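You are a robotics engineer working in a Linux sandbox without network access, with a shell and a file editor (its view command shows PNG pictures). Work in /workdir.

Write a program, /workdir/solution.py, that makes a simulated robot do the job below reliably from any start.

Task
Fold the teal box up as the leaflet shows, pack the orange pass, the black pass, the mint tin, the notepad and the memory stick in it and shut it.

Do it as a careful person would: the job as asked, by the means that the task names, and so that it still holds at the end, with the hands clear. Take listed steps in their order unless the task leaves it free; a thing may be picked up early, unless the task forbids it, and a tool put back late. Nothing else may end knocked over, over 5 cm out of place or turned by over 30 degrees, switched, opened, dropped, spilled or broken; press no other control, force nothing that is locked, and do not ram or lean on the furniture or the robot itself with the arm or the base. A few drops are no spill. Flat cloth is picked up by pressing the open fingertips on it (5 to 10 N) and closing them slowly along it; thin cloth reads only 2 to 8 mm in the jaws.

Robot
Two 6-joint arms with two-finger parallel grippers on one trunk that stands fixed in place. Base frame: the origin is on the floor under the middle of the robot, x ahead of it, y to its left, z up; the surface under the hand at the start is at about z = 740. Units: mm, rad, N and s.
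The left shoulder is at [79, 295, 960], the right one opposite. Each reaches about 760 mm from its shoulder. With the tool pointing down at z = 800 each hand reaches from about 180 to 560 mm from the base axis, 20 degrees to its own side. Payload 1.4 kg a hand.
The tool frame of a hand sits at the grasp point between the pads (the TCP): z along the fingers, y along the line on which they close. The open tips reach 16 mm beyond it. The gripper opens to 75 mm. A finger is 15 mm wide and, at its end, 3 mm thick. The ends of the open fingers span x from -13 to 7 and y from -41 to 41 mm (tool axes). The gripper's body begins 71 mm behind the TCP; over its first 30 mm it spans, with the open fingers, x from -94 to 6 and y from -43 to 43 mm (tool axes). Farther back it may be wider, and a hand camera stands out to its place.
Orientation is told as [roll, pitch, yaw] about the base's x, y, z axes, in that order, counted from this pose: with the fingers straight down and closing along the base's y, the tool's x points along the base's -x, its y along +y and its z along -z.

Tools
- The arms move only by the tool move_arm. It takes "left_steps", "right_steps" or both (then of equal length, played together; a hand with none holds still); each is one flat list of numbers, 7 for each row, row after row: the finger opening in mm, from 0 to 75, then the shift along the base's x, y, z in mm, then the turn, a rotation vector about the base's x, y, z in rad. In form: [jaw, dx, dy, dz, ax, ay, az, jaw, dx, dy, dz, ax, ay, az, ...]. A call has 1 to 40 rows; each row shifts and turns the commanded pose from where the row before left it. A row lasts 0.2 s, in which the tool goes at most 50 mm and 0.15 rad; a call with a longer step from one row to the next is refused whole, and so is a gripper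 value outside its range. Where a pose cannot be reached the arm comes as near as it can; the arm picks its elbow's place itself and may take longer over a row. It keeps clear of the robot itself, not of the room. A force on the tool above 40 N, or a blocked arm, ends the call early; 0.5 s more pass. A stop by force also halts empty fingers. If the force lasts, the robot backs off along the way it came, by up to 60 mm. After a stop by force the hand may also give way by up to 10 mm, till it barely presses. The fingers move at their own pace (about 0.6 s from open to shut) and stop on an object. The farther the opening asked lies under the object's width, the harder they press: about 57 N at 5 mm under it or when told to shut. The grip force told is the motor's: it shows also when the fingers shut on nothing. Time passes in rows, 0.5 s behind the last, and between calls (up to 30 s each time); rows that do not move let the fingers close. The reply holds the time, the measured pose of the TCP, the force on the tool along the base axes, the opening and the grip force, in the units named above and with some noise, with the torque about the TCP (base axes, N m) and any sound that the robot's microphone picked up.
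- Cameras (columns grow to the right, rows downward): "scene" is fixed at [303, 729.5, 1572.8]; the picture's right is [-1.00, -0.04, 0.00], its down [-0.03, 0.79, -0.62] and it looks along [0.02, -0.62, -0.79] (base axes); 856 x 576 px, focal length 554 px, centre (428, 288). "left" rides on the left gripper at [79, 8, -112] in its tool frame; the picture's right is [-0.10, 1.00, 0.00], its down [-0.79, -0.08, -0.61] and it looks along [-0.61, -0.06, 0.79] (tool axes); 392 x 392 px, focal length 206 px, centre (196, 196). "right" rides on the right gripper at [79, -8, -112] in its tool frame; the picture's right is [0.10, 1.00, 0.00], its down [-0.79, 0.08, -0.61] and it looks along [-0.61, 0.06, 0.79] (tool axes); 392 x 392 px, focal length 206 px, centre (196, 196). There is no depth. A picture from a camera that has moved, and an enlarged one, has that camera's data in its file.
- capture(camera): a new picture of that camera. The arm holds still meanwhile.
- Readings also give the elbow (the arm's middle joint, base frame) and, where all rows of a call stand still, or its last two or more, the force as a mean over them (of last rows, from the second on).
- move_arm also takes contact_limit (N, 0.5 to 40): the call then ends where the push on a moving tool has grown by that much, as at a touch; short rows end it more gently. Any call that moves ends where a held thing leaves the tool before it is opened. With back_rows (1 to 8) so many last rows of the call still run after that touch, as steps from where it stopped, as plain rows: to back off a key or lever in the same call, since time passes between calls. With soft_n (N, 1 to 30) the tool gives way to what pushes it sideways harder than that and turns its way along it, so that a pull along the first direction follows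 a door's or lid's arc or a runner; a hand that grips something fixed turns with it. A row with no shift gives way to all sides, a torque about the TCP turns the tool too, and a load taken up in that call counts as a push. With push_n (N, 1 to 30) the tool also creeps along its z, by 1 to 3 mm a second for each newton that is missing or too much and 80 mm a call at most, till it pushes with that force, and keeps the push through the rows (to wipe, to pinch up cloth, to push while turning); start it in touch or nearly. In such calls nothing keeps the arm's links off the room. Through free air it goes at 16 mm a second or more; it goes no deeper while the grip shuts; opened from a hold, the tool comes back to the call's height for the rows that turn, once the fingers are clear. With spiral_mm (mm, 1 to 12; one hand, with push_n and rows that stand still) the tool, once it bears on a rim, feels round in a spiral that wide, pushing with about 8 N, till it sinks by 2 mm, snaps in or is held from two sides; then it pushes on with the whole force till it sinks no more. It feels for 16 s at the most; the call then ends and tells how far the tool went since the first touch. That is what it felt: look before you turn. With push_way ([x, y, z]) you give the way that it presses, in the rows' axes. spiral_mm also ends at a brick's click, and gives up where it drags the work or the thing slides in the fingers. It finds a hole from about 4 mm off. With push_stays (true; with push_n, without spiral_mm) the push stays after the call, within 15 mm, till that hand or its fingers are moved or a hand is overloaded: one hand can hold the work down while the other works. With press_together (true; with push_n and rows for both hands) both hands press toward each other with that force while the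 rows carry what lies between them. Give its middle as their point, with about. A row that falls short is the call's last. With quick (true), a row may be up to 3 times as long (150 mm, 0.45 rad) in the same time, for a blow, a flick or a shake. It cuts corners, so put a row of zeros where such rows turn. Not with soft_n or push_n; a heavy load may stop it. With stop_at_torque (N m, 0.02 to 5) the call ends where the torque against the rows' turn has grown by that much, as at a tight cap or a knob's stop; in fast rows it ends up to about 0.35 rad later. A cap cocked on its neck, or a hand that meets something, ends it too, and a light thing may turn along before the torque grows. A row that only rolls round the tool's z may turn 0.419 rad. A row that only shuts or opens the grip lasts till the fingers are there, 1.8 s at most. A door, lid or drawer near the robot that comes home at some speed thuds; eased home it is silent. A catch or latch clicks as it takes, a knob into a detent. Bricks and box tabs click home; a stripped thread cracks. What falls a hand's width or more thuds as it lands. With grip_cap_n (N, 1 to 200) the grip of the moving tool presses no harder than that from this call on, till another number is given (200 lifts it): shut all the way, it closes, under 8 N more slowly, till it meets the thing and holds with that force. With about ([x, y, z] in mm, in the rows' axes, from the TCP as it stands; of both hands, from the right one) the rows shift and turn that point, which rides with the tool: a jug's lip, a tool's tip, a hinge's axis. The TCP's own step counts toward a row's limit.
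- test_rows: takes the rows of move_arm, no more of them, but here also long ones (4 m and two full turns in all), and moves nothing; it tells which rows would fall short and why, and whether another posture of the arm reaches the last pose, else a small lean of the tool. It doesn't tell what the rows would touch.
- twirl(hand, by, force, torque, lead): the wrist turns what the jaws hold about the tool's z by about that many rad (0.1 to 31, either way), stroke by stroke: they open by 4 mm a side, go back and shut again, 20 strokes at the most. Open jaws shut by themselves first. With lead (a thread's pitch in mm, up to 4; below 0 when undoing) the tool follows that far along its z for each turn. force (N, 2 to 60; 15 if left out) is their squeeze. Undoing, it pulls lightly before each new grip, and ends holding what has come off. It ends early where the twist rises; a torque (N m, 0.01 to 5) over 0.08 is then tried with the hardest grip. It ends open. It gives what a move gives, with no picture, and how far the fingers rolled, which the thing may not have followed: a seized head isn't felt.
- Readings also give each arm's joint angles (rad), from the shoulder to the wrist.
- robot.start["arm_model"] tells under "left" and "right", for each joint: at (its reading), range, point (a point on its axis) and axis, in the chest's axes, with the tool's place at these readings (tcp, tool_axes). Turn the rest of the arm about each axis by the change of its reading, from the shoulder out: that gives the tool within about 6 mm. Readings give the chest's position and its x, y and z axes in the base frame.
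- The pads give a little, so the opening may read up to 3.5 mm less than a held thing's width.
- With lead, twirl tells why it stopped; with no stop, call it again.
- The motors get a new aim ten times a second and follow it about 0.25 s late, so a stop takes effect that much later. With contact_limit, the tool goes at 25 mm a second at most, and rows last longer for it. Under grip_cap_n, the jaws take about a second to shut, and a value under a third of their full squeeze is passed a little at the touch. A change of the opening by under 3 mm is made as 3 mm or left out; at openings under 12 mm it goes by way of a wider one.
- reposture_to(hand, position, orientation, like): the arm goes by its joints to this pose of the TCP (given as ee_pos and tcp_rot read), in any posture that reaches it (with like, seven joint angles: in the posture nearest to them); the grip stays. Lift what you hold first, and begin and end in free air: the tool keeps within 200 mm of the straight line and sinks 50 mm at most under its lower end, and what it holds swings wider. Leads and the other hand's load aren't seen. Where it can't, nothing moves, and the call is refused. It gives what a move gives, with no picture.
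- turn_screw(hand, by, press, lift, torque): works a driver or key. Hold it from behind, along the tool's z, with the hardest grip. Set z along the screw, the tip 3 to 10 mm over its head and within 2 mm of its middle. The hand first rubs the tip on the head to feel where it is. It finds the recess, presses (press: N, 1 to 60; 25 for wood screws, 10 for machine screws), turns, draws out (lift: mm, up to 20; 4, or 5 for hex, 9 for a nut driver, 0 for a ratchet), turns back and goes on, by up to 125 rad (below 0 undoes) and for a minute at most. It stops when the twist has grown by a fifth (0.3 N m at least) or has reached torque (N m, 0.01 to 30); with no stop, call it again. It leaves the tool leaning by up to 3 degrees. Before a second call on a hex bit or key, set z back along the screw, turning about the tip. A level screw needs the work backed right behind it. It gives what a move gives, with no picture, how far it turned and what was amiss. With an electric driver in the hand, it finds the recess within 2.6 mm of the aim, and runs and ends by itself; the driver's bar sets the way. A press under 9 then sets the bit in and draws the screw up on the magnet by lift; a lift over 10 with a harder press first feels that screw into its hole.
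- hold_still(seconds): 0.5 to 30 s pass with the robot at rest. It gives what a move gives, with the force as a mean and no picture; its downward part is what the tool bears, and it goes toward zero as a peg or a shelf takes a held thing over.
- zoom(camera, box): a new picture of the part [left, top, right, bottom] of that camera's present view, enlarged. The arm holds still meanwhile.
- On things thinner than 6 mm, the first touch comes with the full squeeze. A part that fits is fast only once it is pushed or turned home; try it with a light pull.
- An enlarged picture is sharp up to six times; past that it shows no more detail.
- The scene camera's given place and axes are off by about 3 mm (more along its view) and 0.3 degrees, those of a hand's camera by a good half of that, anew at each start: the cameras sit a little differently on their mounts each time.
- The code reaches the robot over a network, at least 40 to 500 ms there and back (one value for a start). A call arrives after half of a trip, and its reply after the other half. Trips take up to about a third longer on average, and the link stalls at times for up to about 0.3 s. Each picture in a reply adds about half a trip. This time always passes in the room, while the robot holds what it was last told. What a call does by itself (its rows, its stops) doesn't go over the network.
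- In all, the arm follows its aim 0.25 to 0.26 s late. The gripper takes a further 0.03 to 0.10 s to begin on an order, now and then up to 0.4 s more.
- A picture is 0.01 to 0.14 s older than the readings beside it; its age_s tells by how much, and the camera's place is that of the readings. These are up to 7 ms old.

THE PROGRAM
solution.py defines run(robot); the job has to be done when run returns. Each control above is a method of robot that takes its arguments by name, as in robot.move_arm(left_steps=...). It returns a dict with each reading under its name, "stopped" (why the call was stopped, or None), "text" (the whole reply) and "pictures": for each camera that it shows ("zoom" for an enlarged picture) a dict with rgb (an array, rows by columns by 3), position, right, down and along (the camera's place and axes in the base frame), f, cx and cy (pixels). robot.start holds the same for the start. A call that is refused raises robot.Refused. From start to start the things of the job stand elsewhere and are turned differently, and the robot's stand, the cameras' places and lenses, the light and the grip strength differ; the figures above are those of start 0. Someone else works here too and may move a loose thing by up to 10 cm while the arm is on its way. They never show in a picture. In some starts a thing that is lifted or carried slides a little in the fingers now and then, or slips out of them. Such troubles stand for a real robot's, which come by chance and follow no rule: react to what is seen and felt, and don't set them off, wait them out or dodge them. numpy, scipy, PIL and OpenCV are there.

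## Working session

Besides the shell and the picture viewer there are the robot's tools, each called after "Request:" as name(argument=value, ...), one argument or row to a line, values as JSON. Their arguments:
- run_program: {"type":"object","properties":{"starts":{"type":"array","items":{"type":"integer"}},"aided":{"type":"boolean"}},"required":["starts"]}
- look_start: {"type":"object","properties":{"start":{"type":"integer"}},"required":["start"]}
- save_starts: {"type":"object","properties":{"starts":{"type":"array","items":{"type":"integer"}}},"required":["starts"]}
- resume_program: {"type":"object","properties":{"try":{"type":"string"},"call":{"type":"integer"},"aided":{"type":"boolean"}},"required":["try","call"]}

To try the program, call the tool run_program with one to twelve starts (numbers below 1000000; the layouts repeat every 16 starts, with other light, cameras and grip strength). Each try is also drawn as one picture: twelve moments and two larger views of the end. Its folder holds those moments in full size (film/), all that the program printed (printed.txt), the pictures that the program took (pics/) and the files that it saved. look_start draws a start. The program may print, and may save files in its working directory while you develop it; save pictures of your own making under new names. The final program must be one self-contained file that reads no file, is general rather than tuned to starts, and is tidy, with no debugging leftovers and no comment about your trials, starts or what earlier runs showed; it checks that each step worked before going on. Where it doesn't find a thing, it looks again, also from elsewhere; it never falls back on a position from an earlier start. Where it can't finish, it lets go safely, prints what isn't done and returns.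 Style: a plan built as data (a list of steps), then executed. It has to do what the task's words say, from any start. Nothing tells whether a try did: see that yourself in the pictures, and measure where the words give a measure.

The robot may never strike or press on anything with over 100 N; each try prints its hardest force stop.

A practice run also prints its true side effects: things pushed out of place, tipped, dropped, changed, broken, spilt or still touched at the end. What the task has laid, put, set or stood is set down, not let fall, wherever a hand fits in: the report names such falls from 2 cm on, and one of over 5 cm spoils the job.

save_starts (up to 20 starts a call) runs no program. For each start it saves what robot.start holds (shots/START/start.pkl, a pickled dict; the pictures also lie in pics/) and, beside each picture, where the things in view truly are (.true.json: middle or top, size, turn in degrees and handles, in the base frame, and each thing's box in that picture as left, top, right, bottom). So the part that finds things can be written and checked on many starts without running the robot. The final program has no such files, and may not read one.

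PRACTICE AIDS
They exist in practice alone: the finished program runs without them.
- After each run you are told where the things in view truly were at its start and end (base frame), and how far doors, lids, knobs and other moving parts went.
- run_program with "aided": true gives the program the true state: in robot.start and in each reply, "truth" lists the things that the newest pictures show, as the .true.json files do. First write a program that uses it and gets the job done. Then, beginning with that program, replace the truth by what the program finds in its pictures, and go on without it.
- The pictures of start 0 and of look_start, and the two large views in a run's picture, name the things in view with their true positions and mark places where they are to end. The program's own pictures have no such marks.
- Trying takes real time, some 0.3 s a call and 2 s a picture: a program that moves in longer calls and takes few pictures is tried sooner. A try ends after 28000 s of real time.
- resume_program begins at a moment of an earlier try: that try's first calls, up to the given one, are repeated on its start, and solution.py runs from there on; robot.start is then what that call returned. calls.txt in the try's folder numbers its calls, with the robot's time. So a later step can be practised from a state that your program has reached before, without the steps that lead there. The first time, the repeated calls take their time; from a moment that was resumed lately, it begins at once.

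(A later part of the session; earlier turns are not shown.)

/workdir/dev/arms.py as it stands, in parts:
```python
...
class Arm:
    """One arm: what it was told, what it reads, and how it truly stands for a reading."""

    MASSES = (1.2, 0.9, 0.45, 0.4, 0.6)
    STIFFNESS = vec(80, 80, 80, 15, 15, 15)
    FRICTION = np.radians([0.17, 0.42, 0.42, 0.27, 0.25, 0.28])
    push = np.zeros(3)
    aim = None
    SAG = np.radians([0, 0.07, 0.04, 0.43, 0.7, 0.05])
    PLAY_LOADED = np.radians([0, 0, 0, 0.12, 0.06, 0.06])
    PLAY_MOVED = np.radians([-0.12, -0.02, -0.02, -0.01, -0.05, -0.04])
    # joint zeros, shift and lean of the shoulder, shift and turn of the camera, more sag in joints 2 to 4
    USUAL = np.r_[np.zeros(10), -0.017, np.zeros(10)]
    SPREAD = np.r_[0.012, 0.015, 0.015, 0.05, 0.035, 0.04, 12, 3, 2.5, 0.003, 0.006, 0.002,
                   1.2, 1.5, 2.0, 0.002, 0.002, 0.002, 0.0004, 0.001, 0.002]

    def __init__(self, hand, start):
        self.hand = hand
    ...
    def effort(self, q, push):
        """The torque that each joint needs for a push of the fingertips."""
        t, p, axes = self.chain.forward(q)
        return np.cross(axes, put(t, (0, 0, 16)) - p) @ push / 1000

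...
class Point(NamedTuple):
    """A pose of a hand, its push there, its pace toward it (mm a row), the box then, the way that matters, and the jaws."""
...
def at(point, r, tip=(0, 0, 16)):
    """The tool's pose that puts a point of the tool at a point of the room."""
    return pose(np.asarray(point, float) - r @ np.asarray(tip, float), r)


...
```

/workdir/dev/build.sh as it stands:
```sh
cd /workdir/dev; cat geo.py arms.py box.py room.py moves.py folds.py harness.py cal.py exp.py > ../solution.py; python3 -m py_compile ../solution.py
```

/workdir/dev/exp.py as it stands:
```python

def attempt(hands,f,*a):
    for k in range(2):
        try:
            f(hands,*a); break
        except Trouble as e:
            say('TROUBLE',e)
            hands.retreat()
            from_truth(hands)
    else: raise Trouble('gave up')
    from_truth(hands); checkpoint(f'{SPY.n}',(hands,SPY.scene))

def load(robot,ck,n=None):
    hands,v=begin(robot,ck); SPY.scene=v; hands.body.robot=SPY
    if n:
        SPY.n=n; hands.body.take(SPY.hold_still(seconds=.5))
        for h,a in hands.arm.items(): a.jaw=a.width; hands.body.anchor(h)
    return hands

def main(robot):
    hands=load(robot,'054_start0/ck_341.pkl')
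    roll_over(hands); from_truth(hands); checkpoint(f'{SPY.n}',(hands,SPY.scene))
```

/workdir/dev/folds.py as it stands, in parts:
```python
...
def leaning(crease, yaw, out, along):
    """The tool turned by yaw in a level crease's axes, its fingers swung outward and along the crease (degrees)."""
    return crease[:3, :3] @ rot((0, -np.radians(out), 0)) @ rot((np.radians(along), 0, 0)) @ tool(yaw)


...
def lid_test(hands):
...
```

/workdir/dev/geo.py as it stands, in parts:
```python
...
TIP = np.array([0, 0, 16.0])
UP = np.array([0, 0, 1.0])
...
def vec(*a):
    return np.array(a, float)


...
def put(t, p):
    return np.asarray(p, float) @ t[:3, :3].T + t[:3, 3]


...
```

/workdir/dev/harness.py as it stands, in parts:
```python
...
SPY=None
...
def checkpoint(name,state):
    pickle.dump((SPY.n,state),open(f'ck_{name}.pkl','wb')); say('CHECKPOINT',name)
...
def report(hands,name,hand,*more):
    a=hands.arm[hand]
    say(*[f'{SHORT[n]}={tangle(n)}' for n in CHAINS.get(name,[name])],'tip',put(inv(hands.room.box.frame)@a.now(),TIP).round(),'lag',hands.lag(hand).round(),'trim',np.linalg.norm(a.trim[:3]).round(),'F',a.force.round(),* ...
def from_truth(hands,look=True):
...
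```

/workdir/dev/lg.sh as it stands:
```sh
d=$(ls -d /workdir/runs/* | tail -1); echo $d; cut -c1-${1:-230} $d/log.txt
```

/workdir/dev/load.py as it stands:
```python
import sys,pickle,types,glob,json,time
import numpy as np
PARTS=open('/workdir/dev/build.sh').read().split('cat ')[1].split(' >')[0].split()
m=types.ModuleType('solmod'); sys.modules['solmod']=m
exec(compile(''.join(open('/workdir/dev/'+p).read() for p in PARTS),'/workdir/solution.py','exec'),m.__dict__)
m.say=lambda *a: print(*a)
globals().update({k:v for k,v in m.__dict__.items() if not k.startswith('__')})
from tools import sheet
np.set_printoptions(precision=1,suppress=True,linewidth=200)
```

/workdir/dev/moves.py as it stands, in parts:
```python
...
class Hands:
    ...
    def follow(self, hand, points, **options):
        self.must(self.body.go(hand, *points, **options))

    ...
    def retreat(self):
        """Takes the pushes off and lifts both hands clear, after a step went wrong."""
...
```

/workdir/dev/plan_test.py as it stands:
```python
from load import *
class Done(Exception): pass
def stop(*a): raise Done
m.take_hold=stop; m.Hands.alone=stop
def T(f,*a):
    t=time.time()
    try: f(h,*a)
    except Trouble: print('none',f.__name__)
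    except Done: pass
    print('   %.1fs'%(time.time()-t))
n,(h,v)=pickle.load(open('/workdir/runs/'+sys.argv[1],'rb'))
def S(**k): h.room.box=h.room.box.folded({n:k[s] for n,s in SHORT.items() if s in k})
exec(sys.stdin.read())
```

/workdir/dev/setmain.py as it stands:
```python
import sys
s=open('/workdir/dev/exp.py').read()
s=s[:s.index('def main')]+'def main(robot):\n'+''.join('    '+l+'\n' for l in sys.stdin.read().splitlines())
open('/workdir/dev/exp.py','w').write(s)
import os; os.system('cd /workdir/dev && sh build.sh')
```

View /tmp/a.png

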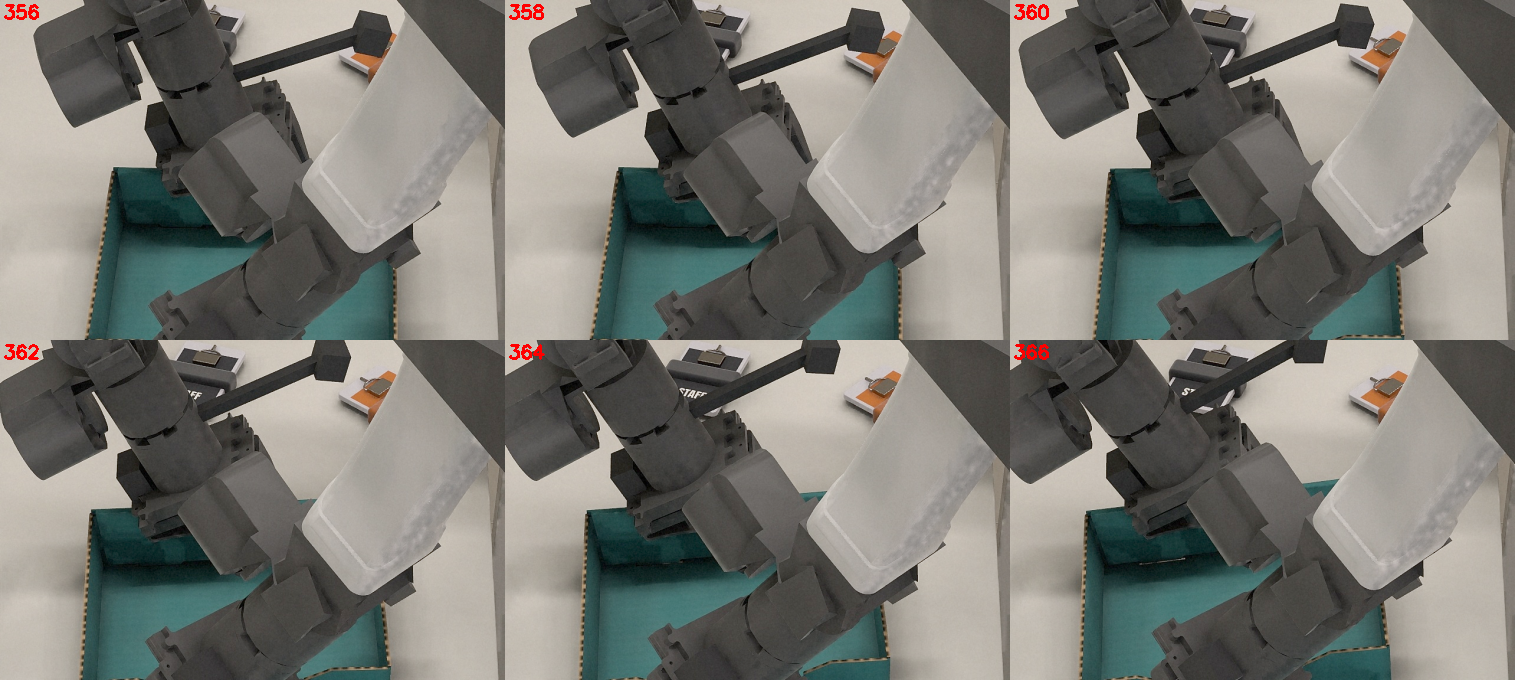

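```bash
cd /workdir/dev; python - <<'E'
import pickle
for run,a,b in (('057_start0',348,366),('047_start0',376,392)):
    L=pickle.load(open(f'/workdir/runs/{run}/calls.pkl','rb'))
    for n,name,kw,r in L:
        if a<=n<=b and name=='move_arm':
            T={t['name']:t for t in r.get('truth',[])}
            g=lambda k:T.get('teal box '+k,{}).get('now')
            h='right'
            print(n,list(kw)[:],kw.get('grip_cap_n'),r[h+'_grip_width'],r[h+'_grip_force'],r[h+'_ee_pos'],r[h+'_contact_force'],g('front wall'),g('wall top'),g('inner wall'),[l for l in r['text'].split('\n') if 'heard' in l], r['left_contact_force'][2])
E
tail -22 ../runs/047_start0/log.txt | cut -c1-170
```

```text
348 ['grip_cap_n', 'right_steps'] 20 30.6 1.9 [341.0, -179.4, 778.5] [-6.2, -3.0, 6.0] 89.2 71.3 78.8 [] 16.8
349 ['grip_cap_n', 'right_steps'] 36 8.6 35.4 [340.9, -190.0, 775.9] [1.3, 0.4, 6.2] 90.0 69.0 111.0 [] 17.3
350 ['grip_cap_n', 'right_steps'] 14 8.6 33.9 [341.0, -190.1, 774.1] [2.5, 0.9, 6.0] 90.0 68.9 111.1 [] 17.5
351 ['right_steps'] None 8.6 34.7 [341.9, -189.8, 777.2] [-3.9, -1.6, 3.3] 90.0 68.8 111.2 [] 17.0
353 ['right_steps'] None 8.6 34.4 [343.6, -189.2, 779.1] [-4.9, -1.0, 6.1] 90.0 68.6 111.4 [] 17.0
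355 ['right_steps'] None 8.6 34.4 [344.7, -189.0, 780.6] [-6.9, -1.0, 7.2] 90.0 68.5 111.5 [] 16.7
357 ['right_steps'] None 8.6 34.4 [345.8, -189.1, 781.2] [-5.6, -0.7, 7.7] 90.0 68.5 111.5 [] 17.5
359 ['right_steps'] None 8.6 34.0 [356.2, -193.1, 782.1] [-5.9, -2.0, 10.2] 90.4 68.8 111.3 [] 13.9
361 ['right_steps'] None 8.6 34.3 [362.9, -195.2, 785.3] [-13.2, -5.5, 14.6] 90.4 69.1 110.9 [] 15.3
363 ['right_steps'] None 8.6 34.5 [369.0, -197.4, 790.3] [-14.0, -6.0, 17.3] 90.4 69.3 110.8 [] 15.4
365 ['right_steps'] None 8.6 35.2 [372.2, -198.4, 799.6] [-17.6, -6.6, 22.4] 90.4 69.8 110.3 [] 19.8
378 ['right_steps'] None 8.6 26.4 [359.2, -197.2, 766.0] [-0.6, -0.8, 8.8] 90.0 70.9 109.2 [] 15.5
379 ['right_steps'] None 8.6 27.0 [359.3, -197.3, 766.0] [-3.6, -0.1, 16.6] 89.9 71.4 108.8 [] 16.5
380 ['right_steps'] None 8.6 26.8 [359.4, -197.3, 765.6] [-5.0, -1.5, 25.2] 89.9 75.3 105.0 [] 14.8
381 ['right_steps'] None 8.6 27.4 [357.7, -197.8, 762.5] [-4.1, -1.9, 30.1] 90.0 80.7 99.7 ['heard: click, click'] 14.9
382 ['right_steps'] None 9.0 28.2 [357.6, -197.8, 760.0] [-4.1, -0.8, 34.4] 90.0 81.8 98.7 [] 15.9
383 ['right_steps'] None 8.6 27.4 [357.7, -196.6, 761.7] [1.6, 1.1, 0.3] 89.9 82.5 98.0 [] -0.3
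384 ['right_steps'] None 9.7 31.3 [357.9, -211.3, 809.3] [1.5, 0.3, -9.8] 89.5 81.9 98.5 [] 5.7
385 ['right_steps'] None 11.5 0.0 [358.2, -197.0, 828.8] [0.7, 0.5, -0.9] 89.5 81.6 97.6 [] 1.8
386 ['right_steps'] None 15.5 0.0 [356.9, -194.3, 829.8] [-1.5, -1.0, -0.3] 89.5 81.6 97.6 [] 2.4
387 ['right_steps'] None 21.6 0.0 [356.3, -192.5, 829.8] [-1.5, -1.9, -0.1] 89.5 81.6 97.6 [] 1.6
388 ['right_steps'] None 29.5 0.1 [356.2, -190.6, 830.0] [-1.5, -0.9, 0.2] 89.5 81.6 97.6 [] 2.7
389 ['right_steps'] None 39.6 0.1 [357.0, -189.8, 830.4] [-1.4, -0.7, -0.3] 89.5 81.6 97.6 [] 1.8
[378] down 8.6 26.4 [359.2, -197.2, 766.0] [-0.6, -0.8, 8.8] None [90.0, 70.9, 109.2] box [376.0, -104.0, 741.0] y0 t0 L []
[379] down 8.6 27.0 [359.3, -197.3, 766.0] [-3.6, -0.1, 16.6] None [89.9, 71.4, 108.8] box [376.0, -104.0, 741.0] y0 t0 L []
[380] down 8.6 26.8 [359.4, -197.3, 765.6] [-5.0, -1.5, 25.2] None [89.9, 75.3, 105.0] box [376.0, -104.0, 741.0] y0 t0 L []
[381] down 8.6 27.4 [357.7, -197.8, 762.5] [-4.1, -1.9, 30.1] None [90.0, 80.7, 99.7] box [376.0, -104.0, 741.0] y0 t0 L ['heard: click, click']
[382] down 9.0 28.2 [357.6, -197.8, 760.0] [-4.1, -0.8, 34.4] None [90.0, 81.8, 98.7] box [376.0, -104.0, 741.0] y0 t0 L []
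[383] down 8.6 27.4 [357.7, -196.6, 761.7] [1.6, 1.1, 0.3] stopped in row 3 (right hand): the force on the tool passed its limit at 43 N (the readings are from after the 
[384] up 9.7 31.3 [357.9, -211.3, 809.3] [1.5, 0.3, -9.8] None [89.5, 81.9, 98.5] box [378.0, -123.0, 773.0] y-1 t10 []
[385] open 11.5 0.0 [358.2, -197.0, 828.8] [0.7, 0.5, -0.9] None [89.5, 81.6, 97.6] box [376.0, -114.0, 741.0] y-2 t0  []
[386] open 15.5 0.0 [356.9, -194.3, 829.8] [-1.5, -1.0, -0.3] None [89.5, 81.6, 97.6] box [376.0, -114.0, 741.0] y-2 t0  []
[387] open 21.6 0.0 [356.3, -192.5, 829.8] [-1.5, -1.9, -0.1] None [89.5, 81.6, 97.6] box [376.0, -114.0, 741.0] y-2 t0  []
[388] open 29.5 0.1 [356.2, -190.6, 830.0] [-1.5, -0.9, 0.2] None [89.5, 81.6, 97.6] box [376.0, -114.0, 741.0] y-2 t0  []
[389] open 39.6 0.1 [357.0, -189.8, 830.4] [-1.4, -0.7, -0.3] None [89.5, 81.6, 97.6] box [376.0, -114.0, 741.0] y-2 t0  []
[392] box [376.0, -114.0, 741.0] y-2 t0 Ls91 Lf90 Rf90 Lb82 Rb84 F90 T82 I98 B3
```

```bash
cd /workdir/dev; python setmain.py <<'E'
hands=load(robot,'057_start0/ck_349.pkl')
box=hands.room.box; crease=box.creases['front wall']; h='right'
def rep(*a): report(hands, "front wall", h, 'w', hands.arm[h].width, 'G', hands.body.reply[h + '_grip_force'], 'M', hands.body.reply[h + '_moment'], hands.body.heard, *a)
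P=lambda tilt,z,f,jaw: Point(at(put(crease, (-3.4, -45, z)), leaning(crease, 90, 0, -tilt)), -f*UP, 6, None, None, jaw)
hands.follow(h,[P(0,14,0,12.5)]*3,grip_cap_n=16); rep()
hands.follow(h,[P(10,18,0,12.5),P(19,22,0,12.5)]); rep()
hands.follow(h,[P(19,22,0,6.5)]*5,grip_cap_n=16); rep()
for f in (8,14,20,25,29,33):
    hands.follow(h,[P(19,20,f,6.5)]*2); rep(f)
hands.follow(h,[P(19,22,0,6.5)]); rep()
hands.follow(h,[P(19,22,0,30)]*4); rep()
E
```

```text
(no output)
```

Request:
resume_program(
  try="057_start0",
  call=349,
  aided=true,
)

```text
start 0: the program ran to its end; ended at 1010 s after 11 calls; force stops 0; side effects: welcome is still touched; welcome inner is still touched; picture: runs/058_start0/film.png
truly, at the start (base frame, mm): teal box middle [365.0, -128.0, 741.0], turned -2.0 degrees; orange pass middle [271.0, -389.0, 748.0], turned -129.0 degrees; teal box inside top [365.0, -126.0, 743.0], turned -2.0 degrees; black pass middle [449.0, -418.0, 748.0], turned 164.0 degrees; mint tin middle [298.0, 353.0, 749.0], turned -4.0 degrees; notepad middle [403.0, 476.0, 749.0], turned -64.0 degrees; memory stick middle [384.0, 349.0, 749.0], turned 103.0 degrees; teal box lid flap middle [379.0, 212.0, 741.0], turned to 0.0 degrees (shut 90.0, open 0.0); teal box lid middle [374.0, 104.0, 741.0], turned to 0.0 degrees (shut 90.0, open 0.0); teal box right lid wing middle [497.0, 102.0, 741.0], turned to 0.0 degrees (shut 90.0, open 0.0); teal box left lid wing middle [252.0, 112.0, 741.0], turned to 0.0 degrees (shut 90.0, open 0.0); teal box left side middle [232.0, -122.0, 741.0], turned to 0.0 degrees (shut 90.0, open 0.0); teal box left back ear middle [237.0, -5.0, 741.0], turned to 0.0 degrees (shut 90.0, open 0.0); teal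 box back wall middle [370.0, -9.0, 741.0], turned to -0.0 degrees (shut 90.0, open 0.0); teal box left front ear middle [227.0, -239.0, 741.0], turned to -0.0 degrees (shut 90.0, open 0.0); teal box right back ear middle [502.0, -16.0, 741.0], turned to 0.0 degrees (shut 90.0, open 0.0)
truly, at the end (base frame, mm): teal box middle [383.0, -96.0, 741.0], turned 1.0 degrees; orange pass middle [271.0, -389.0, 748.0], turned -129.0 degrees; teal box inside top [383.0, -94.0, 743.0], turned 1.0 degrees; black pass middle [449.0, -418.0, 748.0], turned 164.0 degrees; mint tin middle [298.0, 353.0, 749.0], turned -4.0 degrees; notepad middle [403.0, 476.0, 749.0], turned -64.0 degrees; memory stick middle [384.0, 349.0, 749.0], turned 103.0 degrees; teal box left front ear middle [306.0, -185.0, 769.0], turned to 89.4 degrees (shut 90.0, open 0.0); teal box inner wall middle [384.0, -172.0, 775.0], turned to 96.8 degrees (shut 90.0, open 0.0); teal box front wall middle [384.0, -188.0, 768.0], turned to 88.1 degrees (shut 90.0, open 0.0); teal box wall top middle [384.0, -186.0, 796.0], turned to 58.7 degrees (shut 90.0, open 0.0); teal box back wall middle [382.0, 23.0, 741.0], turned to 0.0 degrees (shut 90.0, open 0.0); teal box right back ear middle [460.0, -6.0, 769.0], turned to 89.1 degrees (shut 90.0, open 0.0); teal box left back ear middle [304.0, -9.0, 769.0], turned to 90.6 degrees (shut 90.0, open 0.0); teal box left side middle [276.0, -97.0, 768.0], turned to 88.3 degrees (shut 90.0, open 0.0); teal box right side middle [491.0, -94.0, 768.0], turned to 88.3 degrees (shut 90.0, open 0.0)
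truly, parts that move: teal box lid flap turns from 90 (shut) to 0 (open) degrees: 0 at the start, 0 to 0 on the way, 0 at the end; teal box lid turns from 90 (shut) to 0 (open) degrees: 0 at the start, 0 to 0 on the way, 0 at the end; teal box right lid wing turns from 90 (shut) to 0 (open) degrees: 0 at the start, 0 to 0 on the way, 0 at the end; teal box left lid wing turns from 90 (shut) to 0 (open) degrees: 0 at the start, 0 to 0 on the way, 0 at the end; teal box left side turns from 90 (shut) to 0 (open) degrees: 0 at the start, 0 to 88.3 on the way, 88.3 at the end; teal box left back ear turns from 90 (shut) to 0 (open) degrees: 0 at the start, 0 to 90.6 on the way, 90.6 at the end; teal box back wall turns from 90 (shut) to 0 (open) degrees: -0 at the start, -0 to -0 on the way, 0 at the end; teal box left front ear turns from 90 (shut) to 0 (open) degrees: -0 at the start, -0 to 90.9 on the way, 89.4 at the end
```

```bash
sh /workdir/dev/lg.sh 200
```

```text
/workdir/runs/058_start0
[350] F=89.6 T=67.6 I=106.7 tip [-44. -87.  18.] lag [-1. -1. -2.] trim 0.0 F [-2.  1.  1.] w 13.0 G 2.2 M [0.09, -0.01, -0.08] 
[351] F=89.6 T=66.3 I=108.1 tip [-46. -87.  22.] lag [ 1. -1.  2.] trim 0.0 F [-5. -0. -1.] w 12.6 G 2.4 M [0.02, -0.04, -0.02] 
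[352] F=90.2 T=68.0 I=111.9 tip [-46. -89.  22.] lag [1. 1. 2.] trim 0.0 F [0. 1. 1.] w 8.6 G 27.9 M [0.05, -0.09, -0.08] 
[353] F=90.1 T=68.1 I=111.9 tip [-46. -89.  23.] lag [ 1.  1. -1.] trim 0.0 F [-2. -0.  8.] w 8.6 G 28.2 M [0.13, -0.26, -0.08]  8
[354] F=90.1 T=68.1 I=111.9 tip [-47. -89.  24.] lag [ 2.  1. -3.] trim 0.0 F [-1. -2. 14.] w 8.6 G 27.7 M [0.11, -0.27, -0.09]  14
[355] F=90.1 T=68.1 I=111.9 tip [-48. -89.  25.] lag [ 3.  1. -4.] trim 0.0 F [-2. -1. 20.] w 8.6 G 27.7 M [0.1, -0.42, -0.11]  20
[356] F=90.1 T=68.1 I=111.9 tip [-48. -88.  26.] lag [ 3.  0. -5.] trim 0.0 F [-1. -1. 24.] w 8.6 G 28.0 M [0.18, -0.54, -0.11]  25
[357] F=90.1 T=68.2 I=111.8 tip [-49. -88.  27.] lag [ 4. -0. -5.] trim 0.0 F [-1. -0. 28.] w 8.6 G 28.3 M [0.18, -0.49, -0.09]  29
[358] F=90.1 T=68.5 I=111.5 tip [-50. -88.  28.] lag [ 5. -0. -6.] trim 0.0 F [-0. -1. 31.] w 8.6 G 28.0 M [0.19, -0.43, -0.07]  33
[359] F=90.0 T=68.6 I=111.4 tip [-46. -88.  21.] lag [ 1. -1.  2.] trim 0.0 F [ 4. -0.  0.] w 8.6 G 27.7 M [0.04, 0.07, -0.07] 
[360] F=88.1 T=58.7 I=96.8 tip [-46. -84.  24.] lag [ 1. -4. -0.] trim 0.0 F [ 2.  1. -1.] w 29.9 G 1.0 M [0.02, -0.07, 0.0] 
```

```bash
cd /workdir/dev; python setmain.py <<'E'
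hands=load(robot,'057_start0/ck_349.pkl')
box=hands.room.box; crease=box.creases['front wall']; h='right'
def rep(*a): report(hands, "front wall", h, 'w', hands.arm[h].width, 'G', hands.body.reply[h + '_grip_force'], 'M', hands.body.reply[h + '_moment'], hands.body.heard, *a)
P=lambda tilt,z,f,jaw: Point(at(put(crease, (-4.4, -45, z)), leaning(crease, 90, 0, -tilt)), -f*UP, 6, None, None, jaw)
hands.follow(h,[P(0,14,0,12)]*3,grip_cap_n=30); rep()
hands.follow(h,[P(10,18,0,12),P(21,26,0,12)]); rep()
for z in (22,18,15):
    hands.follow(h,[P(21,z,0,12)]); rep(z)
for f in (5,10,15):
    hands.follow(h,[P(21,18,f,12)]*2); rep(f)
hands.follow(h,[P(21,18,15,7.4)]*5); rep()
for f in (20,25,30):
    hands.follow(h,[P(21,18,f,7.4)]*2); rep(f)
hands.follow(h,[P(21,22,0,7.4)]); rep()
hands.follow(h,[P(21,26,0,30)]*4); rep()
E
```

```text
(no output)
```

Request:
resume_program(
  try="057_start0",
  call=349,
  aided=true,
)

```text
start 0: the program ran to its end; ended at 1012 s after 14 calls; force stops 0; side effects: welcome is still touched; welcome inner is still touched; picture: runs/059_start0/film.png
truly, at the start (base frame, mm): teal box middle [365.0, -128.0, 741.0], turned -2.0 degrees; orange pass middle [271.0, -389.0, 748.0], turned -129.0 degrees; teal box inside top [365.0, -126.0, 743.0], turned -2.0 degrees; black pass middle [449.0, -418.0, 748.0], turned 164.0 degrees; mint tin middle [298.0, 353.0, 749.0], turned -4.0 degrees; notepad middle [403.0, 476.0, 749.0], turned -64.0 degrees; memory stick middle [384.0, 349.0, 749.0], turned 103.0 degrees; teal box lid flap middle [379.0, 212.0, 741.0], turned to 0.0 degrees (shut 90.0, open 0.0); teal box lid middle [374.0, 104.0, 741.0], turned to 0.0 degrees (shut 90.0, open 0.0); teal box right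 lid wing middle [497.0, 102.0, 741.0], turned to 0.0 degrees (shut 90.0, open 0.0); teal box left lid wing middle [252.0, 112.0, 741.0], turned to 0.0 degrees (shut 90.0, open 0.0); teal box left side middle [232.0, -122.0, 741.0], turned to 0.0 degrees (shut 90.0, open 0.0); teal box left back ear middle [237.0, -5.0, 741.0], turned to 0.0 degrees (shut 90.0, open 0.0); teal box back wall middle [370.0, -9.0, 741.0], turned to -0.0 degrees (shut 90.0, open 0.0); teal box left front ear middle [227.0, -239.0, 741.0], turned to -0.0 degrees (shut 90.0, open 0.0); teal box right back ear middle [502.0, -16.0, 741.0], turned to 0.0 degrees (shut 90.0, open 0.0)
truly, at the end (base frame, mm): teal box middle [384.0, -96.0, 741.0], turned 1.0 degrees; orange pass middle [271.0, -389.0, 748.0], turned -129.0 degrees; teal box inside top [384.0, -94.0, 743.0], turned 1.0 degrees; black pass middle [449.0, -418.0, 748.0], turned 164.0 degrees; mint tin middle [298.0, 353.0, 749.0], turned -4.0 degrees; notepad middle [403.0, 476.0, 749.0], turned -64.0 degrees; memory stick middle [384.0, 349.0, 749.0], turned 103.0 degrees; teal box inner wall middle [385.0, -169.0, 777.0], turned to 91.2 degrees (shut 90.0, open 0.0); teal box wall top middle [385.0, -187.0, 797.0], turned to 55.9 degrees (shut 90.0, open 0.0); teal box front wall middle [385.0, -189.0, 768.0], turned to 87.1 degrees (shut 90.0, open 0.0); teal box back wall middle [382.0, 22.0, 741.0], turned to 0.0 degrees (shut 90.0, open 0.0); teal box right back ear middle [460.0, -6.0, 769.0], turned to 89.1 degrees (shut 90.0, open 0.0); teal box left back ear middle [305.0, -9.0, 769.0], turned to 90.6 degrees (shut 90.0, open 0.0); teal box left side middle [276.0, -97.0, 768.0], turned to 88.4 degrees (shut 90.0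, open 0.0); teal box right side middle [491.0, -94.0, 768.0], turned to 88.4 degrees (shut 90.0, open 0.0); teal box lid middle [381.0, 135.0, 742.0], turned to -0.0 degrees (shut 90.0, open 0.0)
truly, parts that move: teal box lid flap turns from 90 (shut) to 0 (open) degrees: 0 at the start, 0 to 0 on the way, 0 at the end; teal box lid turns from 90 (shut) to 0 (open) degrees: 0 at the start, 0 to 0 on the way, -0 at the end; teal box right lid wing turns from 90 (shut) to 0 (open) degrees: 0 at the start, 0 to 0 on the way, 0 at the end; teal box left lid wing turns from 90 (shut) to 0 (open) degrees: 0 at the start, 0 to 0 on the way, 0 at the end; teal box left side turns from 90 (shut) to 0 (open) degrees: 0 at the start, 0 to 88.4 on the way, 88.4 at the end; teal box left back ear turns from 90 (shut) to 0 (open) degrees: 0 at the start, 0 to 90.6 on the way, 90.6 at the end; teal box back wall turns from 90 (shut) to 0 (open) degrees: -0 at the start, -0 to 0.1 on the way, 0 at the end; teal box left front ear turns from 90 (shut) to 0 (open) degrees: -0 at the start, -0 to 89.6 on the way, 89.3 at the end
```

```bash
sh /workdir/dev/lg.sh 200
```

```text
/workdir/runs/059_start0
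[350] F=89.7 T=67.9 I=107.7 tip [-44. -87.  18.] lag [-1. -0. -2.] trim 0.0 F [-2. -1.  2.] w 12.2 G 2.7 M [0.12, -0.04, -0.03] 
[351] F=89.7 T=67.0 I=108.0 tip [-47. -87.  23.] lag [2. 0. 4.] trim 0.0 F [-5. -2. -1.] w 12.2 G 2.9 M [0.01, 0.02, -0.07] 
[352] F=89.7 T=66.9 I=108.0 tip [-47. -88.  23.] lag [2. 0. 0.] trim 0.0 F [-7. -0.  2.] w 12.2 G 3.0 M [0.0, -0.04, -0.04]  22
[353] F=89.7 T=66.9 I=108.0 tip [-47. -87.  23.] lag [ 2.  0. -4.] trim 0.0 F [4. 2. 2.] w 12.2 G 3.1 M [0.01, -0.04, -0.01]  18
[354] F=89.7 T=66.9 I=108.0 tip [-47. -87.  23.] lag [ 2.  0. -7.] trim 0.0 F [-0.  0.  3.] w 12.2 G 3.0 M [0.02, -0.05, -0.01]  15
[355] F=89.7 T=66.9 I=108.4 tip [-48. -87.  23.] lag [ 3.  0. -4.] trim 0.0 F [-1. -1.  3.] w 11.9 G 2.3 M [0.05, -0.02, -0.02]  5
[356] F=89.7 T=68.3 I=108.0 tip [-46. -87.  18.] lag [ 1. -0.  2.] trim 0.0 F [-2. -1.  8.] w 11.9 G 2.0 M [0.12, -0.8, -0.08]  10
[357] F=89.7 T=69.7 I=106.6 tip [-47. -87.  18.] lag [ 2. -1.  1.] trim 0.0 F [-4. -1. 15.] w 11.9 G 1.3 M [0.23, -1.57, -0.09]  15
[358] F=90.0 T=69.7 I=110.4 tip [-47. -88.  19.] lag [2. 1. 1.] trim 0.0 F [-1. -1. 16.] w 9.0 G 19.1 M [0.17, -0.48, -0.16] 
[359] F=90.0 T=69.9 I=110.2 tip [-48. -88.  20.] lag [ 3.  0. -0.] trim 0.0 F [-3. -0. 18.] w 9.0 G 18.8 M [0.27, -1.91, 0.0]  20
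[360] F=90.0 T=70.1 I=110.0 tip [-48. -88.  20.] lag [ 3.  1. -1.] trim 0.0 F [-4. -1. 24.] w 9.0 G 19.0 M [0.23, -1.98, -0.07]  25
[361] F=90.0 T=70.9 I=109.2 tip [-49. -88.  22.] lag [ 4.  1. -2.] trim 0.0 F [-4. -1. 27.] w 9.0 G 19.2 M [0.16, -1.86, 0.08]  30
[362] F=89.9 T=71.1 I=109.1 tip [-45. -89.  16.] lag [-0.  2.  7.] trim 0.0 F [ 4.  1. -5.] w 9.0 G 18.6 M [0.0, 0.11, -0.07] 
[363] F=87.1 T=55.9 I=91.2 tip [-44. -82.  29.] lag [-1. -6. -1.] trim 0.0 F [1. 1. 0.] w 30.2 G 0.5 M [-0.01, -0.09, 0.02] 
```

```bash
cd /workdir/dev; python - <<'E'
s=open('arms.py').read()
s=s.replace("put(t, (0, 0, 16)) - p) @ push","put(t, self.contact) - p) @ push").replace("    aim = None\n","    aim = None\n    contact = TIP\n")
open('arms.py','w').write(s)
E
python setmain.py <<'E'
hands=load(robot,'057_start0/ck_349.pkl')
box=hands.room.box; crease=box.creases['front wall']; h='right'
def rep(*a): report(hands, "front wall", h, 'w', hands.arm[h].width, 'G', hands.body.reply[h + '_grip_force'], 'M', hands.body.reply[h + '_moment'], hands.body.heard, *a)
P=lambda tilt,z,f,jaw: Point(at(put(crease, (-4.4, -45, z)), leaning(crease, 90, 0, -tilt)), -f*UP, 6, None, None, jaw)
hands.follow(h,[P(0,14,0,12)]*3,grip_cap_n=30); rep()
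hands.follow(h,[P(10,18,0,12),P(23,24,0,12)]); rep()
hands.arm[h].contact=vec(-98,0,-62)
for f in (5,12):
    hands.follow(h,[P(23,20,f,12)]*2); rep(f)
hands.follow(h,[P(23,20,12,7.6)]*5); rep()
for f in (16,20,24,28,32):
    hands.follow(h,[P(23,20,f,7.6)]*2); rep(f)
hands.follow(h,[P(23,24,0,7.6)]); rep()
hands.follow(h,[P(21,26,0,30)]*4); rep()
E
```

```text
(no output)
```

Request:
resume_program(
  try="057_start0",
  call=349,
  aided=true,
)

```text
start 0: the program ran to its end; ended at 1011 s after 12 calls; force stops 0; side effects: welcome is still touched; welcome inner is still touched; picture: runs/060_start0/film.png
truly, at the start (base frame, mm): teal box middle [365.0, -128.0, 741.0], turned -2.0 degrees; orange pass middle [271.0, -389.0, 748.0], turned -129.0 degrees; teal box inside top [365.0, -126.0, 743.0], turned -2.0 degrees; black pass middle [449.0, -418.0, 748.0], turned 164.0 degrees; mint tin middle [298.0, 353.0, 749.0], turned -4.0 degrees; notepad middle [403.0, 476.0, 749.0], turned -64.0 degrees; memory stick middle [384.0, 349.0, 749.0], turned 103.0 degrees; teal box lid flap middle [379.0, 212.0, 741.0], turned to 0.0 degrees (shut 90.0, open 0.0); teal box lid middle [374.0, 104.0, 741.0], turned to 0.0 degrees (shut 90.0, open 0.0); teal box right lid wing middle [497.0, 102.0, 741.0], turned to 0.0 degrees (shut 90.0, open 0.0); teal box left lid wing middle [252.0, 112.0, 741.0], turned to 0.0 degrees (shut 90.0, open 0.0); teal box left side middle [232.0, -122.0, 741.0], turned to 0.0 degrees (shut 90.0, open 0.0); teal box left back ear middle [237.0, -5.0, 741.0], turned to 0.0 degrees (shut 90.0, open 0.0); teal box back wall middle [370.0, -9.0, 741.0], turned to -0.0 degrees (shut 90.0, open 0.0); teal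 box left front ear middle [227.0, -239.0, 741.0], turned to -0.0 degrees (shut 90.0, open 0.0); teal box right back ear middle [502.0, -16.0, 741.0], turned to 0.0 degrees (shut 90.0, open 0.0)
truly, at the end (base frame, mm): teal box middle [383.0, -96.0, 741.0], turned 1.0 degrees; orange pass middle [271.0, -389.0, 748.0], turned -129.0 degrees; teal box inside top [383.0, -94.0, 743.0], turned 1.0 degrees; black pass middle [449.0, -418.0, 748.0], turned 164.0 degrees; mint tin middle [298.0, 353.0, 749.0], turned -4.0 degrees; notepad middle [403.0, 476.0, 749.0], turned -64.0 degrees; memory stick middle [384.0, 349.0, 749.0], turned 103.0 degrees; teal box inner wall middle [384.0, -170.0, 777.0], turned to 90.6 degrees (shut 90.0, open 0.0); teal box wall top middle [385.0, -187.0, 796.0], turned to 57.5 degrees (shut 90.0, open 0.0); teal box front wall middle [385.0, -189.0, 768.0], turned to 87.2 degrees (shut 90.0, open 0.0); teal box back wall middle [382.0, 22.0, 741.0], turned to 0.0 degrees (shut 90.0, open 0.0); teal box right back ear middle [460.0, -6.0, 769.0], turned to 89.1 degrees (shut 90.0, open 0.0); teal box left back ear middle [304.0, -9.0, 769.0], turned to 90.6 degrees (shut 90.0, open 0.0); teal box left side middle [276.0, -97.0, 768.0], turned to 88.4 degrees (shut 90.0, open 0.0); teal box right side middle [491.0, -94.0, 768.0], turned to 88.4 degrees (shut 90.0, open 0.0); teal box lid middle [381.0, 135.0, 741.0], turned to -0.0 degrees (shut 90.0, open 0.0)
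truly, parts that move: teal box lid flap turns from 90 (shut) to 0 (open) degrees: 0 at the start, 0 to 0 on the way, 0 at the end; teal box lid turns from 90 (shut) to 0 (open) degrees: 0 at the start, 0 to 0 on the way, -0 at the end; teal box right lid wing turns from 90 (shut) to 0 (open) degrees: 0 at the start, 0 to 0 on the way, 0 at the end; teal box left lid wing turns from 90 (shut) to 0 (open) degrees: 0 at the start, 0 to 0 on the way, 0 at the end; teal box left side turns from 90 (shut) to 0 (open) degrees: 0 at the start, 0 to 88.4 on the way, 88.4 at the end; teal box left back ear turns from 90 (shut) to 0 (open) degrees: 0 at the start, 0 to 90.6 on the way, 90.6 at the end; teal box back wall turns from 90 (shut) to 0 (open) degrees: -0 at the start, -0 to -0 on the way, 0 at the end; teal box left front ear turns from 90 (shut) to 0 (open) degrees: -0 at the start, -0 to 89.6 on the way, 89.4 at the end
```

```bash
sh /workdir/dev/lg.sh 200
```

```text
/workdir/runs/060_start0
[350] F=89.7 T=67.9 I=107.7 tip [-44. -87.  18.] lag [-1. -0. -2.] trim 0.0 F [-0. -1. -0.] w 12.2 G 3.0 M [0.06, 0.07, 0.04] 
[351] F=89.7 T=67.0 I=108.0 tip [-47. -88.  23.] lag [2. 0. 2.] trim 0.0 F [-8. -1. -2.] w 12.2 G 3.1 M [0.0, -0.05, -0.04] 
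[352] F=89.7 T=67.1 I=108.1 tip [-48. -87.  23.] lag [ 3.  0. -2.] trim 0.0 F [0. 1. 7.] w 12.2 G 2.9 M [0.09, -0.39, -0.03]  5
[353] F=89.6 T=69.7 I=105.9 tip [-48. -87.  24.] lag [ 3. -0. -3.] trim 0.0 F [-1.  1. 14.] w 11.9 G 2.8 M [0.17, -1.57, 0.04]  12
[354] F=90.0 T=70.0 I=110.1 tip [-48. -88.  24.] lag [ 3.  1. -3.] trim 0.0 F [-1. -2. 14.] w 9.0 G 28.2 M [0.07, -1.61, 0.19] 
[355] F=90.0 T=70.0 I=110.1 tip [-48. -88.  25.] lag [ 3.  0. -4.] trim 0.0 F [ 2.  0. 18.] w 9.0 G 29.0 M [0.1, -1.68, 0.15]  16
[356] F=90.0 T=70.0 I=110.1 tip [-49. -88.  26.] lag [ 4.  0. -4.] trim 0.0 F [ 1. -0. 21.] w 9.0 G 28.4 M [0.22, -2.17, 0.08]  20
[357] F=90.0 T=70.4 I=109.6 tip [-50. -88.  26.] lag [ 5.  0. -4.] trim 0.0 F [-2. -0. 27.] w 9.0 G 27.8 M [0.27, -3.37, 0.15]  24
[358] F=90.0 T=70.8 I=109.3 tip [-52. -88.  24.] lag [ 7.  1. -2.] trim 0.0 F [-4. -2. 29.] w 9.0 G 28.1 M [0.38, -4.25, 0.09]  28
[359] F=89.9 T=71.0 I=109.1 tip [-52. -89.  25.] lag [ 7.  1. -3.] trim 0.0 F [ 1.  0. 32.] w 9.0 G 27.9 M [0.37, -4.24, 0.14]  32
[360] F=90.0 T=71.1 I=109.0 tip [-47. -89.  22.] lag [2. 1. 4.] trim 0.0 F [ 0. -0. -2.] w 8.6 G 28.6 M [0.09, -0.13, -0.06] 
[361] F=87.2 T=57.5 I=90.6 tip [-45. -84.  30.] lag [-0. -4. -3.] trim 0.0 F [3. 1. 1.] w 29.9 G 0.2 M [0.02, -0.02, -0.02] 
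```

```bash
cd /workdir/dev
python setmain.py <<'E'
hands=load(robot,'057_start0/ck_349.pkl')
box=hands.room.box; crease=box.creases['front wall']; h='right'
def rep(*a): report(hands, "front wall", h, 'w', hands.arm[h].width, 'G', hands.body.reply[h + '_grip_force'], 'M', hands.body.reply[h + '_moment'], hands.body.heard, *a)
P=lambda tilt,z,f,jaw: Point(at(put(crease, (-3.4, -45, z)), leaning(crease, 90, 0, -tilt)), -f*UP, 6, None, None, jaw)
hands.follow(h,[P(0,14,0,13)]*3,grip_cap_n=30); rep()
hands.follow(h,[P(10,18,0,13),P(21,24,0,13)]); rep()
hands.arm[h].contact=vec(-98,0,-62)
hands.follow(h,[P(21,22,0,9.6)]*4); rep()
for f in (6,12,18,24,28):
    hands.follow(h,[P(21,18,f,9.6)]*2); rep(f)
hands.follow(h,[P(21,24,0,9.6)]); rep()
hands.follow(h,[P(21,26,0,30)]*4); rep()
E
```

```text
(no output)
```

Request:
resume_program(
  try="057_start0",
  call=349,
  aided=true,
)

```text
start 0: the program ran to its end; ended at 1011 s after 13 calls; force stops 1, the hardest at 40 N; side effects: welcome is still touched; picture: runs/061_start0/film.png
truly, at the start (base frame, mm): teal box middle [365.0, -128.0, 741.0], turned -2.0 degrees; orange pass middle [271.0, -389.0, 748.0], turned -129.0 degrees; teal box inside top [365.0, -126.0, 743.0], turned -2.0 degrees; black pass middle [449.0, -418.0, 748.0], turned 164.0 degrees; mint tin middle [298.0, 353.0, 749.0], turned -4.0 degrees; notepad middle [403.0, 476.0, 749.0], turned -64.0 degrees; memory stick middle [384.0, 349.0, 749.0], turned 103.0 degrees; teal box lid flap middle [379.0, 212.0, 741.0], turned to 0.0 degrees (shut 90.0, open 0.0); teal box lid middle [374.0, 104.0, 741.0], turned to 0.0 degrees (shut 90.0, open 0.0); teal box right lid wing middle [497.0, 102.0, 741.0], turned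 to 0.0 degrees (shut 90.0, open 0.0); teal box left lid wing middle [252.0, 112.0, 741.0], turned to 0.0 degrees (shut 90.0, open 0.0); teal box left side middle [232.0, -122.0, 741.0], turned to 0.0 degrees (shut 90.0, open 0.0); teal box left back ear middle [237.0, -5.0, 741.0], turned to 0.0 degrees (shut 90.0, open 0.0); teal box back wall middle [370.0, -9.0, 741.0], turned to -0.0 degrees (shut 90.0, open 0.0); teal box left front ear middle [227.0, -239.0, 741.0], turned to -0.0 degrees (shut 90.0, open 0.0); teal box right back ear middle [502.0, -16.0, 741.0], turned to 0.0 degrees (shut 90.0, open 0.0)
truly, at the end (base frame, mm): teal box middle [384.0, -96.0, 741.0], turned 1.0 degrees; orange pass middle [271.0, -389.0, 748.0], turned -129.0 degrees; teal box inside top [384.0, -95.0, 743.0], turned 1.0 degrees; black pass middle [449.0, -418.0, 748.0], turned 164.0 degrees; mint tin middle [298.0, 353.0, 749.0], turned -4.0 degrees; notepad middle [403.0, 476.0, 749.0], turned -64.0 degrees; memory stick middle [384.0, 349.0, 749.0], turned 103.0 degrees; teal box inner wall middle [386.0, -181.0, 770.0], turned to 99.6 degrees (shut 90.0, open 0.0); teal box front wall middle [386.0, -188.0, 768.0], turned to 89.6 degrees (shut 90.0, open 0.0); teal box wall top middle [386.0, -185.0, 795.0], turned to 79.5 degrees (shut 90.0, open 0.0); teal box back wall middle [382.0, 22.0, 742.0], turned to 0.0 degrees (shut 90.0, open 0.0); teal box right back ear middle [461.0, -7.0, 769.0], turned to 89.1 degrees (shut 90.0, open 0.0); teal box left back ear middle [305.0, -10.0, 769.0], turned to 90.6 degrees (shut 90.0, open 0.0); teal box left side middle [277.0, -98.0, 768.0], turned to 88.8 degrees (shut 90.0, open 0.0); teal box right side middle [491.0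, -95.0, 768.0], turned to 88.8 degrees (shut 90.0, open 0.0); teal box lid middle [381.0, 135.0, 742.0], turned to -0.0 degrees (shut 90.0, open 0.0)
truly, parts that move: teal box lid flap turns from 90 (shut) to 0 (open) degrees: 0 at the start, 0 to 0 on the way, 0 at the end; teal box lid turns from 90 (shut) to 0 (open) degrees: 0 at the start, 0 to 0 on the way, -0 at the end; teal box right lid wing turns from 90 (shut) to 0 (open) degrees: 0 at the start, 0 to 0 on the way, 0 at the end; teal box left lid wing turns from 90 (shut) to 0 (open) degrees: 0 at the start, 0 to 0 on the way, 0 at the end; teal box left side turns from 90 (shut) to 0 (open) degrees: 0 at the start, 0 to 88.8 on the way, 88.8 at the end; teal box left back ear turns from 90 (shut) to 0 (open) degrees: 0 at the start, 0 to 90.6 on the way, 90.6 at the end; teal box back wall turns from 90 (shut) to 0 (open) degrees: -0 at the start, -0 to 0.3 on the way, 0 at the end; teal box left front ear turns from 90 (shut) to 0 (open) degrees: -0 at the start, -0 to 89.8 on the way, 89.6 at the end
EXC
```

```bash
sh /workdir/dev/lg.sh 200
```

```text
/workdir/runs/061_start0
[350] F=89.6 T=67.6 I=106.7 tip [-44. -87.  18.] lag [-1. -1. -2.] trim 0.0 F [-2.  1.  1.] w 13.0 G 2.2 M [0.09, -0.01, -0.08] 
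[351] F=89.6 T=66.8 I=106.8 tip [-46. -87.  22.] lag [ 1. -1.  3.] trim 0.0 F [-6. -0. -2.] w 13.0 G 2.7 M [0.03, -0.01, -0.03] 
[352] LEFT 2 4
[355] F=90.1 T=68.1 I=111.9 tip [-46. -89.  22.] lag [1. 0. 1.] trim 0.0 F [ 2. -0.  1.] w 9.4 G 6.0 M [0.01, -0.01, -0.13] 
[356] F=90.1 T=68.1 I=111.9 tip [-46. -88.  23.] lag [ 1. -0. -3.] trim 0.0 F [ 4. -0.  8.] w 9.4 G 6.4 M [0.02, -0.15, -0.04]  6
[357] F=90.1 T=68.1 I=111.9 tip [-48. -87.  21.] lag [ 3. -1. -1.] trim 0.0 F [ 2. -0. 13.] w 9.4 G 5.9 M [0.09, -0.94, -0.01]  12
[358] F=89.9 T=73.3 I=106.9 tip [-49. -88.  21.] lag [ 4. -1. -1.] trim 0.0 F [ 2.  1. 18.] w 9.4 G 6.2 M [0.1, -1.56, 0.07]  18
[359] F=89.9 T=80.7 I=99.7 tip [-51. -88.  21.] lag [ 6. -0. -1.] trim 0.0 F [-4. -1. 26.] w 9.4 G 7.0 M [0.37, -3.59, 0.01] heard: click, click 24
[360] F=89.9 T=80.8 I=99.6 tip [-53. -89.  19.] lag [8. 1. 1.] trim 0.0 F [ 0.  0. 28.] w 9.4 G 7.0 M [0.38, -3.6, -0.02] heard: click, click 28
[361] F=89.6 T=80.8 I=99.6 tip [-46. -89.  18.] lag [1. 1. 8.] trim 0.0 F [ 5.  1. -6.] w 9.4 G 6.3 M [0.04, 0.04, -0.07] heard: click, click
[362] STOP stopped in row 2 (left hand): the force on the tool passed its limit at 40 N (the readings are from after the stop); the commanded pose is now the measured one []
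  File "solution.py", line 782, in follow
    self.must(self.body.go(hand, *points, **options))
    ~~~~~~~~~^^^^^^^^^^^^^^^^^^^^^^^^^^^^^^^^^^^^^^^^
  File "solution.py", line 779, in must
    raise Trouble(f"the arm was stopped ({stopped})")
solmod.Trouble: the arm was stopped (stopped in row 2 (left hand): the force on the tool passed its limit at 40 N (the readings are from after the stop); the commanded pose is now the measured one)
```

```bash
cd /workdir/dev
python - <<'E'
import pickle
L=pickle.load(open(f'/workdir/runs/061_start0/calls.pkl','rb'))
for n,name,kw,r in L:
    print(n,name,[k for k in kw],r['left_ee_pos'],r['left_contact_force'],r['right_contact_force'],(r['stopped'] or '')[:80])
print(L[2][3]['text'][:700])
E
```

```text
350 move_arm ['grip_cap_n', 'right_steps'] [392.0, -26.2, 755.1] [-2.8, 2.5, 17.4] [-1.6, 0.6, 1.3] 
351 move_arm ['right_steps'] [392.1, -26.2, 755.1] [-2.6, 2.6, 16.7] [-5.7, -0.4, -1.8] 
352 move_arm ['right_steps'] [397.9, -31.3, 761.1] [1.0, -2.1, -0.1] [0.1, 0.2, -0.1] stopped in row 2 (right hand): the held thing left the tool; the commanded pose 
353 reposture_to ['hand', 'position', 'like', 'orientation'] [397.8, -30.9, 761.1] [0.1, 0.9, 0.3] [0.2, -0.4, 0.3] 
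354 reposture_to ['hand', 'position', 'like', 'orientation'] [397.7, -30.8, 760.9] [-0.2, 0.3, 0.1] [0.7, -1.2, -0.4] 
355 move_arm ['right_steps', 'left_steps'] [392.5, -27.5, 755.1] [-0.7, 2.3, 17.0] [2.3, -0.1, 1.0] 
356 move_arm ['right_steps'] [392.5, -27.4, 755.0] [-2.5, 2.9, 18.0] [3.5, -0.2, 8.0] 
357 move_arm ['right_steps'] [392.6, -27.5, 755.0] [-1.4, 1.9, 17.1] [1.7, -0.2, 12.7] 
358 move_arm ['right_steps'] [392.6, -27.5, 755.0] [-2.3, 2.6, 17.0] [2.5, 0.7, 18.1] 
359 move_arm ['right_steps'] [392.8, -27.5, 754.8] [-1.3, 2.3, 17.5] [-4.0, -1.2, 26.1] 
360 move_arm ['right_steps'] [392.8, -27.5, 754.8] [-2.3, 3.2, 17.7] [0.4, 0.5, 27.6] 
361 move_arm ['right_steps'] [392.9, -27.8, 755.1] [-2.2, 3.8, 18.6] [4.6, 0.6, -6.3] 
362 move_arm ['right_steps'] [398.5, -32.0, 760.8] [0.8, -0.7, -0.5] [0.5, -0.8, 0.3] stopped in row 2 (left hand): the force on the tool passed its limit at 40 N (th
clock: 997.2
left_ee_pos: [397.9, -31.3, 761.1]
left_tcp_rot: [-0.56, -0.25, 0.859]
left_contact_force: [1.0, -2.1, -0.1]
left_moment: [-0.04, -0.05, 0.04]
left_grip_width: 0.0
left_grip_force: 39.4
left_joint angles: [0.77, 0.675, 0.0, 2.018, -0.115, 1.813, 1.485]
left_elbow: [193.0, 171.2, 1166.1]
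right_ee_pos: [346.6, -188.7, 786.2]
right_tcp_rot: [-0.009, 0.449, 0.124]
right_contact_force: [0.1, 0.2, -0.1]
right_moment: [0.01, 0.03, 0.0]
right_grip_width: 9.4
right_grip_force: 6.1
right_joint angles: [0.309, 0.942, 0.0, 1.417, 1.225, 1.501, 0.166]
right_elbow: [282.1, -228.9, 1114.9]
right joints allow a turn about the tool's z of: [1.92, -2.269]
chest position: [-0.1, 0.0, 960.0]
chest 
```

```bash
cd /workdir/dev; python plan_test.py 057_start0/ck_349.pkl <<'E'
S(F=90,T=81,I=99,Ls=89,Rs=89,Lf=90,Rf=90)
T(lift_lid)
S(B=20,Lid=32)
T(lid_test)
E
python setmain.py <<'E'
hands=load(robot,'057_start0/ck_349.pkl',362)
hands.arm['right'].jaw=30; hands.arm['right'].width=14
hands.retreat(); from_truth(hands); checkpoint(f'{SPY.n}',(hands,SPY.scene))
attempt(hands,lift_lid)
lid_test(hands)
E
```

```text
choose 0.38 left [-90  30   0 -30] 1.00 right [ 90   0 -25] 0.38
   0.3s
choose 0.54 left [-90  30   0  20] 1.00 right [ 90   0 -25] 0.54
   0.2s
```

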